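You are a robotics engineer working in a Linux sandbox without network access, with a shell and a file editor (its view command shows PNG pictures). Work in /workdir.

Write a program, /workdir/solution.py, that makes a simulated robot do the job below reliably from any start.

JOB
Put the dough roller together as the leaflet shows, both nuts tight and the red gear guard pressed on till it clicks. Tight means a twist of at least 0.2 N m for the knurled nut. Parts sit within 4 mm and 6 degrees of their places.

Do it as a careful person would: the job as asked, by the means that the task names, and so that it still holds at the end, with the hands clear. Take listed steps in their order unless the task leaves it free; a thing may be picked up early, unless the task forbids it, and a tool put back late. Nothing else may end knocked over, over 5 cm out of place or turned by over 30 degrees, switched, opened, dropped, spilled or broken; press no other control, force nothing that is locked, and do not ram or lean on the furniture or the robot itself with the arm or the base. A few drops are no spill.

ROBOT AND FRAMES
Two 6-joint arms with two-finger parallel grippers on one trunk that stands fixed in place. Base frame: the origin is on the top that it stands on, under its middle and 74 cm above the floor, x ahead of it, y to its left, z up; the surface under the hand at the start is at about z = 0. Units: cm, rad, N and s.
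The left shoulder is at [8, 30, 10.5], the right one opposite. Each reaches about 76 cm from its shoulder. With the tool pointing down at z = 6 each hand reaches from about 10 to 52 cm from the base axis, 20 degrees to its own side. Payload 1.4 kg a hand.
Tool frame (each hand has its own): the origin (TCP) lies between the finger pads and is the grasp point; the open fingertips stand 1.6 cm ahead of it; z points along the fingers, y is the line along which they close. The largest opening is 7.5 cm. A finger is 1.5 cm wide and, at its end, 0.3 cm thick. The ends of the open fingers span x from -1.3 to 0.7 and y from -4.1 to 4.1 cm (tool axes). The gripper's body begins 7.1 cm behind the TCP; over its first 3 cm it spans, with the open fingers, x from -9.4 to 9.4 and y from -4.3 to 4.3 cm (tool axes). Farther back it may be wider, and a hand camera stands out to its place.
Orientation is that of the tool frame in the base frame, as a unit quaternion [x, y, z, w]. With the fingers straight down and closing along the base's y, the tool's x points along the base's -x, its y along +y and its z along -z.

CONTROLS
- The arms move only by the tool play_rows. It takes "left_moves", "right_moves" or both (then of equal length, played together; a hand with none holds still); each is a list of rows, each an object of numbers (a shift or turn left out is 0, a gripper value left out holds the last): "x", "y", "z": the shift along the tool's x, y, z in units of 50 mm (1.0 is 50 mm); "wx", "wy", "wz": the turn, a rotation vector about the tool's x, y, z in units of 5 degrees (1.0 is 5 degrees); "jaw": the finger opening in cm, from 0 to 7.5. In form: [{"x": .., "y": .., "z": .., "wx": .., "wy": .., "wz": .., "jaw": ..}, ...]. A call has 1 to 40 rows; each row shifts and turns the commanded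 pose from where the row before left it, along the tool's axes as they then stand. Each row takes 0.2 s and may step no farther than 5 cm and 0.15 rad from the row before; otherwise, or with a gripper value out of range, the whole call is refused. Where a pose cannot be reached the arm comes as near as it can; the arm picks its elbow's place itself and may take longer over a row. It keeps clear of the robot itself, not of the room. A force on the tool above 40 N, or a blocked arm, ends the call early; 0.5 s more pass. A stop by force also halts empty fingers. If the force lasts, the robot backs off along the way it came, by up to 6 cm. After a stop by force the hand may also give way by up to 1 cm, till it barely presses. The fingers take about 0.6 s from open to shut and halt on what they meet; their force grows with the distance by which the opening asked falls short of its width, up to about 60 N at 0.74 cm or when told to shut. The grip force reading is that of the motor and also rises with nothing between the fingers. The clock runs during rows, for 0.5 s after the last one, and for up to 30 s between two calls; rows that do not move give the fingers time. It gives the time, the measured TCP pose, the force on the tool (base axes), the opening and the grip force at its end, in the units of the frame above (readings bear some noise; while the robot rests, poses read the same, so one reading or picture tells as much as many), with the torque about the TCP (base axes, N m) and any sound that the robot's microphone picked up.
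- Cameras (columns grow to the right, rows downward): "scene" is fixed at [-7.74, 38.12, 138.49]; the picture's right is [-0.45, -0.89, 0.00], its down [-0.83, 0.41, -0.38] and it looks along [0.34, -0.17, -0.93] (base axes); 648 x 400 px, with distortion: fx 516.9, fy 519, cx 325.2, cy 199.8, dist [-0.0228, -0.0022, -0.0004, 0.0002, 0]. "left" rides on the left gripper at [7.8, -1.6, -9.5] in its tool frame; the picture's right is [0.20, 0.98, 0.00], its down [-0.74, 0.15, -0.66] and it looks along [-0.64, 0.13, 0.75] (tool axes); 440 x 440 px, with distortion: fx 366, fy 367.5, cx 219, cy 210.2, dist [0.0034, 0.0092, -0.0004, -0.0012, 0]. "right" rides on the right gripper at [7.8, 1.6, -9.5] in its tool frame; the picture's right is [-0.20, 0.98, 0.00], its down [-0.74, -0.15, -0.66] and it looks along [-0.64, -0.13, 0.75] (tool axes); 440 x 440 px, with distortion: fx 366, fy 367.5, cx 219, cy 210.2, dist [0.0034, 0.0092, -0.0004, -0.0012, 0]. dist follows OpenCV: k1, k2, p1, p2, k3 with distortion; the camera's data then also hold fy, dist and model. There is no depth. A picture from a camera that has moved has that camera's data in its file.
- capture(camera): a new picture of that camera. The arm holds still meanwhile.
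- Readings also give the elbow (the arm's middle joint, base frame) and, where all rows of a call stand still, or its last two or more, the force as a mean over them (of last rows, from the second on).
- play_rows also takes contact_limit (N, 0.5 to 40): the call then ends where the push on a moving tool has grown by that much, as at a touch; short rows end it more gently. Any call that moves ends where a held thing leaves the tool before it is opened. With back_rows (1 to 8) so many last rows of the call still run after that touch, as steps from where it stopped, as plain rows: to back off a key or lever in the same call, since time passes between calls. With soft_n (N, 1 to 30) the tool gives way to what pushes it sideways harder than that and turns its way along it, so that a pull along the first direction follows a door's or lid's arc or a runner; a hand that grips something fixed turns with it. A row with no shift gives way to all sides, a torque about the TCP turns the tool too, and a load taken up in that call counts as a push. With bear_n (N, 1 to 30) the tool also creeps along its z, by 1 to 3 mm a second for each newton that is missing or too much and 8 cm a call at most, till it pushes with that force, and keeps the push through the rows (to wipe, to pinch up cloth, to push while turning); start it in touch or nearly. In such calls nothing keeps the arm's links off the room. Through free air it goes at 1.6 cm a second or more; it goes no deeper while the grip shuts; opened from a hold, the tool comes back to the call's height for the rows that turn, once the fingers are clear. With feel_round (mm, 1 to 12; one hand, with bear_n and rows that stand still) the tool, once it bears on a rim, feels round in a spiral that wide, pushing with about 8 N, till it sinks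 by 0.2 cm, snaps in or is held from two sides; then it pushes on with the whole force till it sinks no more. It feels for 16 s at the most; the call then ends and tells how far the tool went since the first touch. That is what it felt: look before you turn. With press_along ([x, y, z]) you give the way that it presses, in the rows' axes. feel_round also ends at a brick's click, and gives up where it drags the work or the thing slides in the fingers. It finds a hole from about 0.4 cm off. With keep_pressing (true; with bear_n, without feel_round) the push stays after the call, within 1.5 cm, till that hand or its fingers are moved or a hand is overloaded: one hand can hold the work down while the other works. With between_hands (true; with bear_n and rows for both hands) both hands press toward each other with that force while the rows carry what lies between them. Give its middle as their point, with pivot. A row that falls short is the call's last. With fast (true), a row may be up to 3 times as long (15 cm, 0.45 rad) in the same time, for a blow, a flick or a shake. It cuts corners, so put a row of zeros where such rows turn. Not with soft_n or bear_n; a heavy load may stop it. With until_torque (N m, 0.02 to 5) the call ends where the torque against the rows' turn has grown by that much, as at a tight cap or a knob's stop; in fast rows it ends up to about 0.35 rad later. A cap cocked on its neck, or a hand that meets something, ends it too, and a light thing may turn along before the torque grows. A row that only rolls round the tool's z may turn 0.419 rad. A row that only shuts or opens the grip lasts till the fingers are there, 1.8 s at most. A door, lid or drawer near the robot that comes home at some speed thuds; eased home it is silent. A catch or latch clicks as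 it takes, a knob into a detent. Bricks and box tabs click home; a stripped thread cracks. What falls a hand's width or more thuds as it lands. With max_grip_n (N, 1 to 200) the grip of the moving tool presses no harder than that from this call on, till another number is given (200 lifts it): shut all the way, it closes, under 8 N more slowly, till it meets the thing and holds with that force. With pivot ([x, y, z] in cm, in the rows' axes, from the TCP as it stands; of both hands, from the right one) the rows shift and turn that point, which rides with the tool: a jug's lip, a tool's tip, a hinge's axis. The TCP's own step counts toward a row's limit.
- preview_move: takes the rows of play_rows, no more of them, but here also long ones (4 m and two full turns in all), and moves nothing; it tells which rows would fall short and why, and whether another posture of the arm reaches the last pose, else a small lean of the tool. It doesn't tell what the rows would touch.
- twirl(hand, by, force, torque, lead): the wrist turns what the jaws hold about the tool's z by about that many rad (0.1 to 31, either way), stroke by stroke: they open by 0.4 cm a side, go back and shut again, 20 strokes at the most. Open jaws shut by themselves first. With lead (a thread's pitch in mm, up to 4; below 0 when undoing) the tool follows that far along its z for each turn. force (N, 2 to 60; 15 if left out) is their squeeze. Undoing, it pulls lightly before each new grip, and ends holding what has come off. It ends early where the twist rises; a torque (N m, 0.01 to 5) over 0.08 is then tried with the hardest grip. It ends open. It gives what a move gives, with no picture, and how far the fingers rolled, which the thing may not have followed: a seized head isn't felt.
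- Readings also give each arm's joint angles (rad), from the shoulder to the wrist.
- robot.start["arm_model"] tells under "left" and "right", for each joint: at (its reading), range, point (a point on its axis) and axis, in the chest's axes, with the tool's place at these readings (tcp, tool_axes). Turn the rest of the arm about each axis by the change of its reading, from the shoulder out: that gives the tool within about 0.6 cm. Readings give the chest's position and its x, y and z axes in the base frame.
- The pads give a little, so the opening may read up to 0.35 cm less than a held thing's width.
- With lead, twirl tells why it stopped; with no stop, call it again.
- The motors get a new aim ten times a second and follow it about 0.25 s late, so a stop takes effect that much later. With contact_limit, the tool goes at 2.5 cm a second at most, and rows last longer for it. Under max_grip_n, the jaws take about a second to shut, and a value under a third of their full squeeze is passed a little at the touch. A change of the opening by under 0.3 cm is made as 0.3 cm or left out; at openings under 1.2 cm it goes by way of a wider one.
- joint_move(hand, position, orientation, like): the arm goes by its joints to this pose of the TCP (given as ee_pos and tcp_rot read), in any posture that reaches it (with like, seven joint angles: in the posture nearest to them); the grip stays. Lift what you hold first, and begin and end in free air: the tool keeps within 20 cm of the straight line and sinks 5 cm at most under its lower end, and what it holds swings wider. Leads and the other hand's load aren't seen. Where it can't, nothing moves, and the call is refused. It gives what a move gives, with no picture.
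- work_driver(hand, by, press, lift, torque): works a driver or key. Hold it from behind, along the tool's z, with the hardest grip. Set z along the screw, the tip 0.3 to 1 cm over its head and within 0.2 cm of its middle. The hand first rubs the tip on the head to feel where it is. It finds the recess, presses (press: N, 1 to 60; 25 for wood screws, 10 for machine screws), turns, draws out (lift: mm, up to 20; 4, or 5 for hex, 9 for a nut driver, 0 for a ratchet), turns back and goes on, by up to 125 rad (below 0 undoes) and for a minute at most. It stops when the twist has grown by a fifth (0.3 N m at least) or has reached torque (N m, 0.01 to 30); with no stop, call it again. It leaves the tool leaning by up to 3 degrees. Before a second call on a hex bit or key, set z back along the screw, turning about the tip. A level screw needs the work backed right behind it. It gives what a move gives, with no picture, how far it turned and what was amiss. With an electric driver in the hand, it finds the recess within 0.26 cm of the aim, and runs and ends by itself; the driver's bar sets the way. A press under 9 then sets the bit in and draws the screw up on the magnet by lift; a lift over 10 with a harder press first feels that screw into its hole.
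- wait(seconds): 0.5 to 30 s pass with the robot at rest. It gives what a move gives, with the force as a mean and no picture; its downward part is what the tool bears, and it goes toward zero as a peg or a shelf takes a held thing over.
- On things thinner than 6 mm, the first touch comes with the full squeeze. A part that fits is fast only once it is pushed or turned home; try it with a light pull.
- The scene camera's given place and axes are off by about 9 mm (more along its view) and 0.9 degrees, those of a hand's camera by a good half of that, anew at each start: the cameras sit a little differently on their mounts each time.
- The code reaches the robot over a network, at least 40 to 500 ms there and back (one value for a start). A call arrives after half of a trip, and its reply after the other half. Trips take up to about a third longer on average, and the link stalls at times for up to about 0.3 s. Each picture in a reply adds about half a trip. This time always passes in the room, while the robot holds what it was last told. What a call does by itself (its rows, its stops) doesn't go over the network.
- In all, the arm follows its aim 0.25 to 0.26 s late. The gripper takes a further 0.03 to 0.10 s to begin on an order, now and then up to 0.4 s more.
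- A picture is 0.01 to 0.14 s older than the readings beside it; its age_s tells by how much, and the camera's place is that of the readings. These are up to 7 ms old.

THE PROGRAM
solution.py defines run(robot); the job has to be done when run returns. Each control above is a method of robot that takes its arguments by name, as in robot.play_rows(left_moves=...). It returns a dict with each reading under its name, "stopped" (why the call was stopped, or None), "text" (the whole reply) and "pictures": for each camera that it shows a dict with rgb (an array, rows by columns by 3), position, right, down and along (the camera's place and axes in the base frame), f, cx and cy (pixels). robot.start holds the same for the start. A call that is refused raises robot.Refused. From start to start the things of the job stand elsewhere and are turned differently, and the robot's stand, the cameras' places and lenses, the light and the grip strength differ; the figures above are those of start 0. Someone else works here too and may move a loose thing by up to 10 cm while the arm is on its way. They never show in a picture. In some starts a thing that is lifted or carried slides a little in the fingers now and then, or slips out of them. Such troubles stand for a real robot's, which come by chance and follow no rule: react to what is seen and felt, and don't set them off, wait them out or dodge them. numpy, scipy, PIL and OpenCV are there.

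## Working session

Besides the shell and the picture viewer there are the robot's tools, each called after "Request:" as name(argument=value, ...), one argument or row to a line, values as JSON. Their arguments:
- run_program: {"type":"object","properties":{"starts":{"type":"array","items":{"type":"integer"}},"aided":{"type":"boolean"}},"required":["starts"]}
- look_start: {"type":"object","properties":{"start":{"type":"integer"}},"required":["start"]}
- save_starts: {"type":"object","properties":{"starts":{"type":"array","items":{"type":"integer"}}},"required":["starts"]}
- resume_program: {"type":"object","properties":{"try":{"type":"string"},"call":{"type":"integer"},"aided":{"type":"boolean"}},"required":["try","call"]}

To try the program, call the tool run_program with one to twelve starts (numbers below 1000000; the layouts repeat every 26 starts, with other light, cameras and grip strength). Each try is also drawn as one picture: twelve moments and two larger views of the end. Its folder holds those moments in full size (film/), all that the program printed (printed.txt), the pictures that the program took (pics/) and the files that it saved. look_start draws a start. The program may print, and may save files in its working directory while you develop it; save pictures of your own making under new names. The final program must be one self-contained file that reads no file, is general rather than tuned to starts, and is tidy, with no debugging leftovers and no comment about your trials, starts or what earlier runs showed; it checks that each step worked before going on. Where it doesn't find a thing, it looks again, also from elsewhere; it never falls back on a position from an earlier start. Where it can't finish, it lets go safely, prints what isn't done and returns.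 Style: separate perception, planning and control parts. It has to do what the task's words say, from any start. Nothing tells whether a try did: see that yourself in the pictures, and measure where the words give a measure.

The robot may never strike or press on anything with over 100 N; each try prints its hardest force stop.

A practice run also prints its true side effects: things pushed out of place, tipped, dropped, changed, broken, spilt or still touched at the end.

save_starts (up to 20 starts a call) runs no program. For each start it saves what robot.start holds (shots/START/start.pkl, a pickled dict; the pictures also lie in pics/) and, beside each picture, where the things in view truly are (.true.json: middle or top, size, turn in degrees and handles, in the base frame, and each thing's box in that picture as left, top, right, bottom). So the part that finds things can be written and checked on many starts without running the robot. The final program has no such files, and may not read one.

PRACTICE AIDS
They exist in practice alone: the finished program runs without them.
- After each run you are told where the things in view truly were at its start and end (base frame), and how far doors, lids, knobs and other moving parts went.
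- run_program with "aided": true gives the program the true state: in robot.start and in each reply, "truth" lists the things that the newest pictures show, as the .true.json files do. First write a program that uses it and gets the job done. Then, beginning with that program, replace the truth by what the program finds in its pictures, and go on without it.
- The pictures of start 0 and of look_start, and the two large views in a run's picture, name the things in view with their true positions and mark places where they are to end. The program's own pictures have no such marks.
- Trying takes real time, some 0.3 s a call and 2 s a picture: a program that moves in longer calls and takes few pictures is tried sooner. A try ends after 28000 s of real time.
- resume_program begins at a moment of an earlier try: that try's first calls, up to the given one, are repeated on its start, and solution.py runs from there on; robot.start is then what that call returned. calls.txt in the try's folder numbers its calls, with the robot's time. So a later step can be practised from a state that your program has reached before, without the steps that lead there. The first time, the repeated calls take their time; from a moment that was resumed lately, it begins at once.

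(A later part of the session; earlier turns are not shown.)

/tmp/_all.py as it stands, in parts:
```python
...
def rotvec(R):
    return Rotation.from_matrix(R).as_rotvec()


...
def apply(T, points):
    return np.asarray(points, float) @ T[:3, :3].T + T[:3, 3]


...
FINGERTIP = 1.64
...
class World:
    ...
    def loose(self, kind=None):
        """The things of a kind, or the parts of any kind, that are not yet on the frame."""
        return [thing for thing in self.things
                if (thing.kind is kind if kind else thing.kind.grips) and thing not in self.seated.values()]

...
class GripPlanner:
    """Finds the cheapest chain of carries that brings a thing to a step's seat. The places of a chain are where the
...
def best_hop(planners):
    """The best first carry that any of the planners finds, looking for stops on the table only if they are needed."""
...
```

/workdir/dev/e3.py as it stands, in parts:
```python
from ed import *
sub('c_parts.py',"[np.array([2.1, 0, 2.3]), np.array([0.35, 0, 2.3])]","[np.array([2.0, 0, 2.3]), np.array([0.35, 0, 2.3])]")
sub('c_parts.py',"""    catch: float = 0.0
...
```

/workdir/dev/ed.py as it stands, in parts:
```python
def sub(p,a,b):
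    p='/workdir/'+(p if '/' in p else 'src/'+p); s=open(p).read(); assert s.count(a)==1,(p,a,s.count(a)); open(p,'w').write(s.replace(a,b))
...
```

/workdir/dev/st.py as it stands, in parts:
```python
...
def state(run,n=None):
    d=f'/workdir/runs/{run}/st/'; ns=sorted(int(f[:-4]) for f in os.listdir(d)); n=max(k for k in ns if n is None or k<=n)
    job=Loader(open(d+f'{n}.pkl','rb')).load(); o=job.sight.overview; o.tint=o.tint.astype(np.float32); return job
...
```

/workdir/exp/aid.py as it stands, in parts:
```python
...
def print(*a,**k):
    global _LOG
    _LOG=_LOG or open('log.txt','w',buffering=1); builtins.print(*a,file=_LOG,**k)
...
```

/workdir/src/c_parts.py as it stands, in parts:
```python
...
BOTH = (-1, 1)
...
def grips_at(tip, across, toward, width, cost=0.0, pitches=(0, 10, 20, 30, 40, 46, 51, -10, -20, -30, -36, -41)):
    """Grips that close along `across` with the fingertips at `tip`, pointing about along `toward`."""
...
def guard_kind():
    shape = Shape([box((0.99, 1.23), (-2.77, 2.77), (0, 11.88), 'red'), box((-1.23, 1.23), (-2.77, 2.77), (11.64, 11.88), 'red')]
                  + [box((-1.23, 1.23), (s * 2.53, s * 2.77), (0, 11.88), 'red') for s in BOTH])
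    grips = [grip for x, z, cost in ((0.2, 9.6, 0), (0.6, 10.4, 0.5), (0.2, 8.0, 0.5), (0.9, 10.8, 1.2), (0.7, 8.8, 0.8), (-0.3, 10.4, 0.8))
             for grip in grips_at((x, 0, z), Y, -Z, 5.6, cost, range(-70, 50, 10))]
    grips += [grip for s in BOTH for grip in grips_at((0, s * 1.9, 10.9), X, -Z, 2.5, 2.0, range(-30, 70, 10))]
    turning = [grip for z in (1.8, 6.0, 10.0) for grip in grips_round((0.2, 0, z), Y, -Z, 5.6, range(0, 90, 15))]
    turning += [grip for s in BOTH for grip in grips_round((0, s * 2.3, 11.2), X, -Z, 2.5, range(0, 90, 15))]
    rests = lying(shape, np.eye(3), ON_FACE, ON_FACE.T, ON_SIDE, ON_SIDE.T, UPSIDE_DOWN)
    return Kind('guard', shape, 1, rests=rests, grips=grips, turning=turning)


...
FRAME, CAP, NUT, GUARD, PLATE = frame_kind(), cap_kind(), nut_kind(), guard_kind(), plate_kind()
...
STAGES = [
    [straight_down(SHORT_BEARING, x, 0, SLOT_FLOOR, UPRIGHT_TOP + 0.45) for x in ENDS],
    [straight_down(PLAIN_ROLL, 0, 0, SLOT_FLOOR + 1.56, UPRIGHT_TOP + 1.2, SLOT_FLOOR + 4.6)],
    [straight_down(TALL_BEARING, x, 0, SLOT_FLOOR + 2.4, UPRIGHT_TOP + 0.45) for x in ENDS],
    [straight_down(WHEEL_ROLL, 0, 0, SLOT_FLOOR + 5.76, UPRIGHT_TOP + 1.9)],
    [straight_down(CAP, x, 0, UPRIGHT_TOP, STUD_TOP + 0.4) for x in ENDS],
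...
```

```bash
cd /workdir; cat dev/st.py dev/sv.py dev/ed.py | head -80
```

```text
"""dev: load saved job states and pictures of a run (current src)"""
from lib import *
import re,copyreg
KINDS=[k for g in BY_SIZE for k in g]; FLAT=[s for g in STAGES for s in g]; STATIC=KINDS+FLAT+[g for k in KINDS for g in k.grips+k.turning]
class Loader(pickle.Unpickler):
    def persistent_load(s,i): return None if i=='spy' else STATIC[min(i,len(STATIC)-1)] if isinstance(i,int) else globals()[i[1:]]
    def find_class(s,m,n): return globals()[n] if n in globals() and m not in sys.modules else super().find_class(m,n)
def state(run,n=None):
    d=f'/workdir/runs/{run}/st/'; ns=sorted(int(f[:-4]) for f in os.listdir(d)); n=max(k for k in ns if n is None or k<=n)
    job=Loader(open(d+f'{n}.pkl','rb')).load(); o=job.sight.overview; o.tint=o.tint.astype(np.float32); return job
def picfile(run,n):
    caps=[int(l.split()[0]) for l in open(f'/workdir/runs/{run}/calls.txt') if 'capture' in l]
    fs=[f for f in sorted(glob.glob(f'/workdir/runs/{run}/pics/*.png'),key=lambda f:int(os.path.basename(f).split('_')[0])) if not os.path.basename(f).startswith('000')]
    return fs[caps.index(n)]
def handpic(run,n,job,opening):
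    f=picfile(run,n); p=loadpic(f); p.side=side=f[:-4].split('_')[-1]; S=job.sight
    p.read=p.pose@inv(S.given[side]); p.q=posture_for(side,p.read); p.pose=job.world.calibration.true_tool(side,p.q)@S.mounts[side]
    p.veil=p.silhouette(fingers(round(opening,1)).solids,inv(S.mounts[side]),3); p.veil[385:]=1
    return p
def nums(s): return np.array([float(x) for x in re.findall(r'-?\d+\.?\d*',s)])
def helds(run,name):
    """(call, hold pose, width) of the held pictures of a kind"""
    kind=None
    for l in open(f'/workdir/runs/{run}/log.txt'):
        if l.startswith('=='): kind=name in l and 'carry' in l; w=float(l.split()[-1]) if kind else 0
        elif kind and ' held True' in l:
            v=nums(l[l.index('['):]); yield int(l.split()[0][1:]),pose(v[:3],rot_of(np.radians(v[3:]))),w
def lies(T): return np.r_[T[:3,3],np.degrees([yaw_of(T),tilt_of(T)])].round(1)
from lib import *
NAMES={'short bearing':SHORT_BEARING,'tall bearing':TALL_BEARING,'bearing cap':CAP,'plain roll':PLAIN_ROLL,'handwheel roll':WHEEL_ROLL,'feed plate':PLATE,'knurled nut':NUT,'gear guard':GUARD,'roller frame':FRAME,'roll rest':ROLL_REST,'plate rest':PLATE_REST,'rolling pin':ROLLING_PIN}
def thing_of(t):
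    k=NAMES[t['name']]; T=flat_pose(*t['centre'][:2],t['yaw']*DEG,t['centre'][2])
    off={FRAME:(-1.25,0,-6.9),PLAIN_ROLL:(-.85,0,0),WHEEL_ROLL:(1.4,0,0)}.get(k,(0,0,-t['size'][2]/2))
    th=Thing(k,T@pose(off)); th.tilt=t['tilt']; return th
def shot(s):
    st=pickle.load(open(f'/workdir/shots/{s}/start.pkl','rb')); p=Picture(st['pictures']['scene']); p.read=st
    p.truth=json.load(open(f'/workdir/shots/{s}/pics/000_scene.true.json'))['things']; p.run=f's{s}'; p.layout=s%26; return p
def all_truth(layout):
    out=[]
    for s in (layout,layout+26):
        for f in glob.glob(f'/workdir/shots/{s}/pics/*.true.json'):
            for t in json.load(open(f))['things']:
                if not any(u['name']==t['name'] and np.linalg.norm(np.subtract(u['centre'],t['centre']))<1 for u in out): out.append(t)
    return out
def robot_solids(r): return [x for h in SIDES for x in arm_solids(h,posture_for(h,meas(r,h)),r[h+'_opening'])]
class Compound:
    """edge points of several shapes, in base axes"""
    def __init__(s,things):
        s.things=things; s.points=np.vstack([apply(t.pose,t.kind.shape.points) for t in things]); s.tangents=np.vstack([t.kind.shape.tangents@t.pose[:3,:3].T for t in things])
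    def seen_from(s,eye):
        out=[];o=0
        for t in s.things: out.append(o+t.kind.shape.seen_from(apply(inv(t.pose),eye))); o+=len(t.kind.shape.points)
        return np.concatenate(out)[::2]
def register_truth(p,things):
    p.veil=p.silhouette(robot_solids(p.read)+MAST,inv(p.pose),4)
    f=EdgeFitter(p,Compound([t for t in things if t.kind not in(ROLLING_PIN,) and (not t.tilt or t.kind.round_about==0)]))
    T=inv(p.pose); trust=carried(firmness(.6,.6,1.,.012,.012,.012),T)/4
    fit=f.refine(f.slide(T,20),T,trust,(3,2,1.4,1,0.8)); p.given=p.pose; p.pose=inv(fit.pose); return fit
def scenes():
    P=[]
    for d in pickle.load(open('/workdir/dev/scenes.pkl','rb')):
        p=Picture(d['shot']); p.shot=d['shot']; p.given=p.pose; p.true=d['true']; p.read=d['read']; p.run=d['run']; p.layout=d['layout']
        p.things=[thing_of(t) for t in all_truth(p.layout) if t['name'] in NAMES]; P.append(p)
    return P
def sub(p,a,b):
    p='/workdir/'+(p if '/' in p else 'src/'+p); s=open(p).read(); assert s.count(a)==1,(p,a,s.count(a)); open(p,'w').write(s.replace(a,b))
def cut(p,a,b,new):
    """replaces from the start of a up to (not including) b; b None = to the end"""
    p='/workdir/'+(p if '/' in p else 'src/'+p); s=open(p).read(); assert s.count(a)==1,(p,a,s.count(a)); i=s.index(a); j=len(s) if b is None else s.index(b,i); open(p,'w').write(s[:i]+new+s[j:])
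```

```bash
cd /workdir/dev; cat > _e.py <<'E'
from ed import *
sub('c_parts.py',"""    grips += [grip for s in BOTH for grip in grips_at((0, s * 1.9, 10.9), X, -Z, 2.5, 2.0, range(-30, 70, 10))]
""","""    grips += [grip for s in BOTH for y, z, cost in ((2.2, 9.9, 1.6), (2.1, 10.4, 2.0), (1.9, 10.9, 2.8))
              for grip in grips_at((0, s * y, z), X, -Z, 2.5, cost, range(-30, 70, 10))]
""")
E
python _e.py
cat > g3.py <<'E'
from st import *
def brief(T): return np.r_[T[:3,3],np.degrees(rotvec(T[:3,:3]))].round(1)
for run,n in (('036_start109',881),('036_start101',642),('035_start83',641),('035_start75',669),('035_start52',471),('032_start54',535),('036_start73',631),('036_start55',500)):
    job=state(run,n); w=job.world; g=w.loose(GUARD)[0]; t0=time.time()
    hop=best_hop([GripPlanner(w,g,STAGES[6][0])])
    P=GripPlanner(w,g,STAGES[6][0])
    print(run,hop.side,round(hop.cost,1),hop.final,brief(hop.grip.pose),hop.grip.width,'tip',apply(hop.grip.pose,[0.13,0,FINGERTIP]).round(1),f'{time.time()-t0:.1f}s')
E
python g3.py
```

```text
036_start109 left 16.6 True [  0.    2.6  12.6 110.4 110.4 -29.6] 2.5 tip [ 0.   1.9 11.2] 5.6s
036_start101 left 19.6 False [  0.3   0.   11.2   0.  180.    0. ] 5.6 tip [0.2 0.  9.6] 5.6s
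035_start83 left 16.6 True [  0.    2.6  12.6 110.4 110.4 -29.6] 2.5 tip [ 0.   1.9 11.2] 4.4s
035_start75 right 16.2 True [  0.    2.6  12.6 110.4 110.4 -29.6] 2.5 tip [ 0.   1.9 11.2] 3.5s
035_start52 left 6.0 False [  0.1   0.   11.2 180.    0.    0. ] 5.6 tip [0.2 0.  9.6] 1.6sTraceback (most recent call last):
  File "/workdir/dev/g3.py", line 5, in <module>
    hop=best_hop([GripPlanner(w,g,STAGES[6][0])])
  File "/tmp/_all.py", line 1920, in best_hop
    planner.add_stops(count)
    ~~~~~~~~~~~~~~~~~^^^^^^^
  File "/tmp/_all.py", line 1860, in add_stops
    random, shape, spots = self.world.dice(len(self.places)), self.kind.shape, self.world.spots
                           ~~~~~~~~~~~~~~~^^^^^^^^^^^^^^^^^^
  File "/tmp/_all.py", line 1197, in dice
    return np.random.default_rng([seed, self.setbacks])
                                        ^^^^^^^^^^^^^
AttributeError: 'World' object has no attribute 'setbacks'
```

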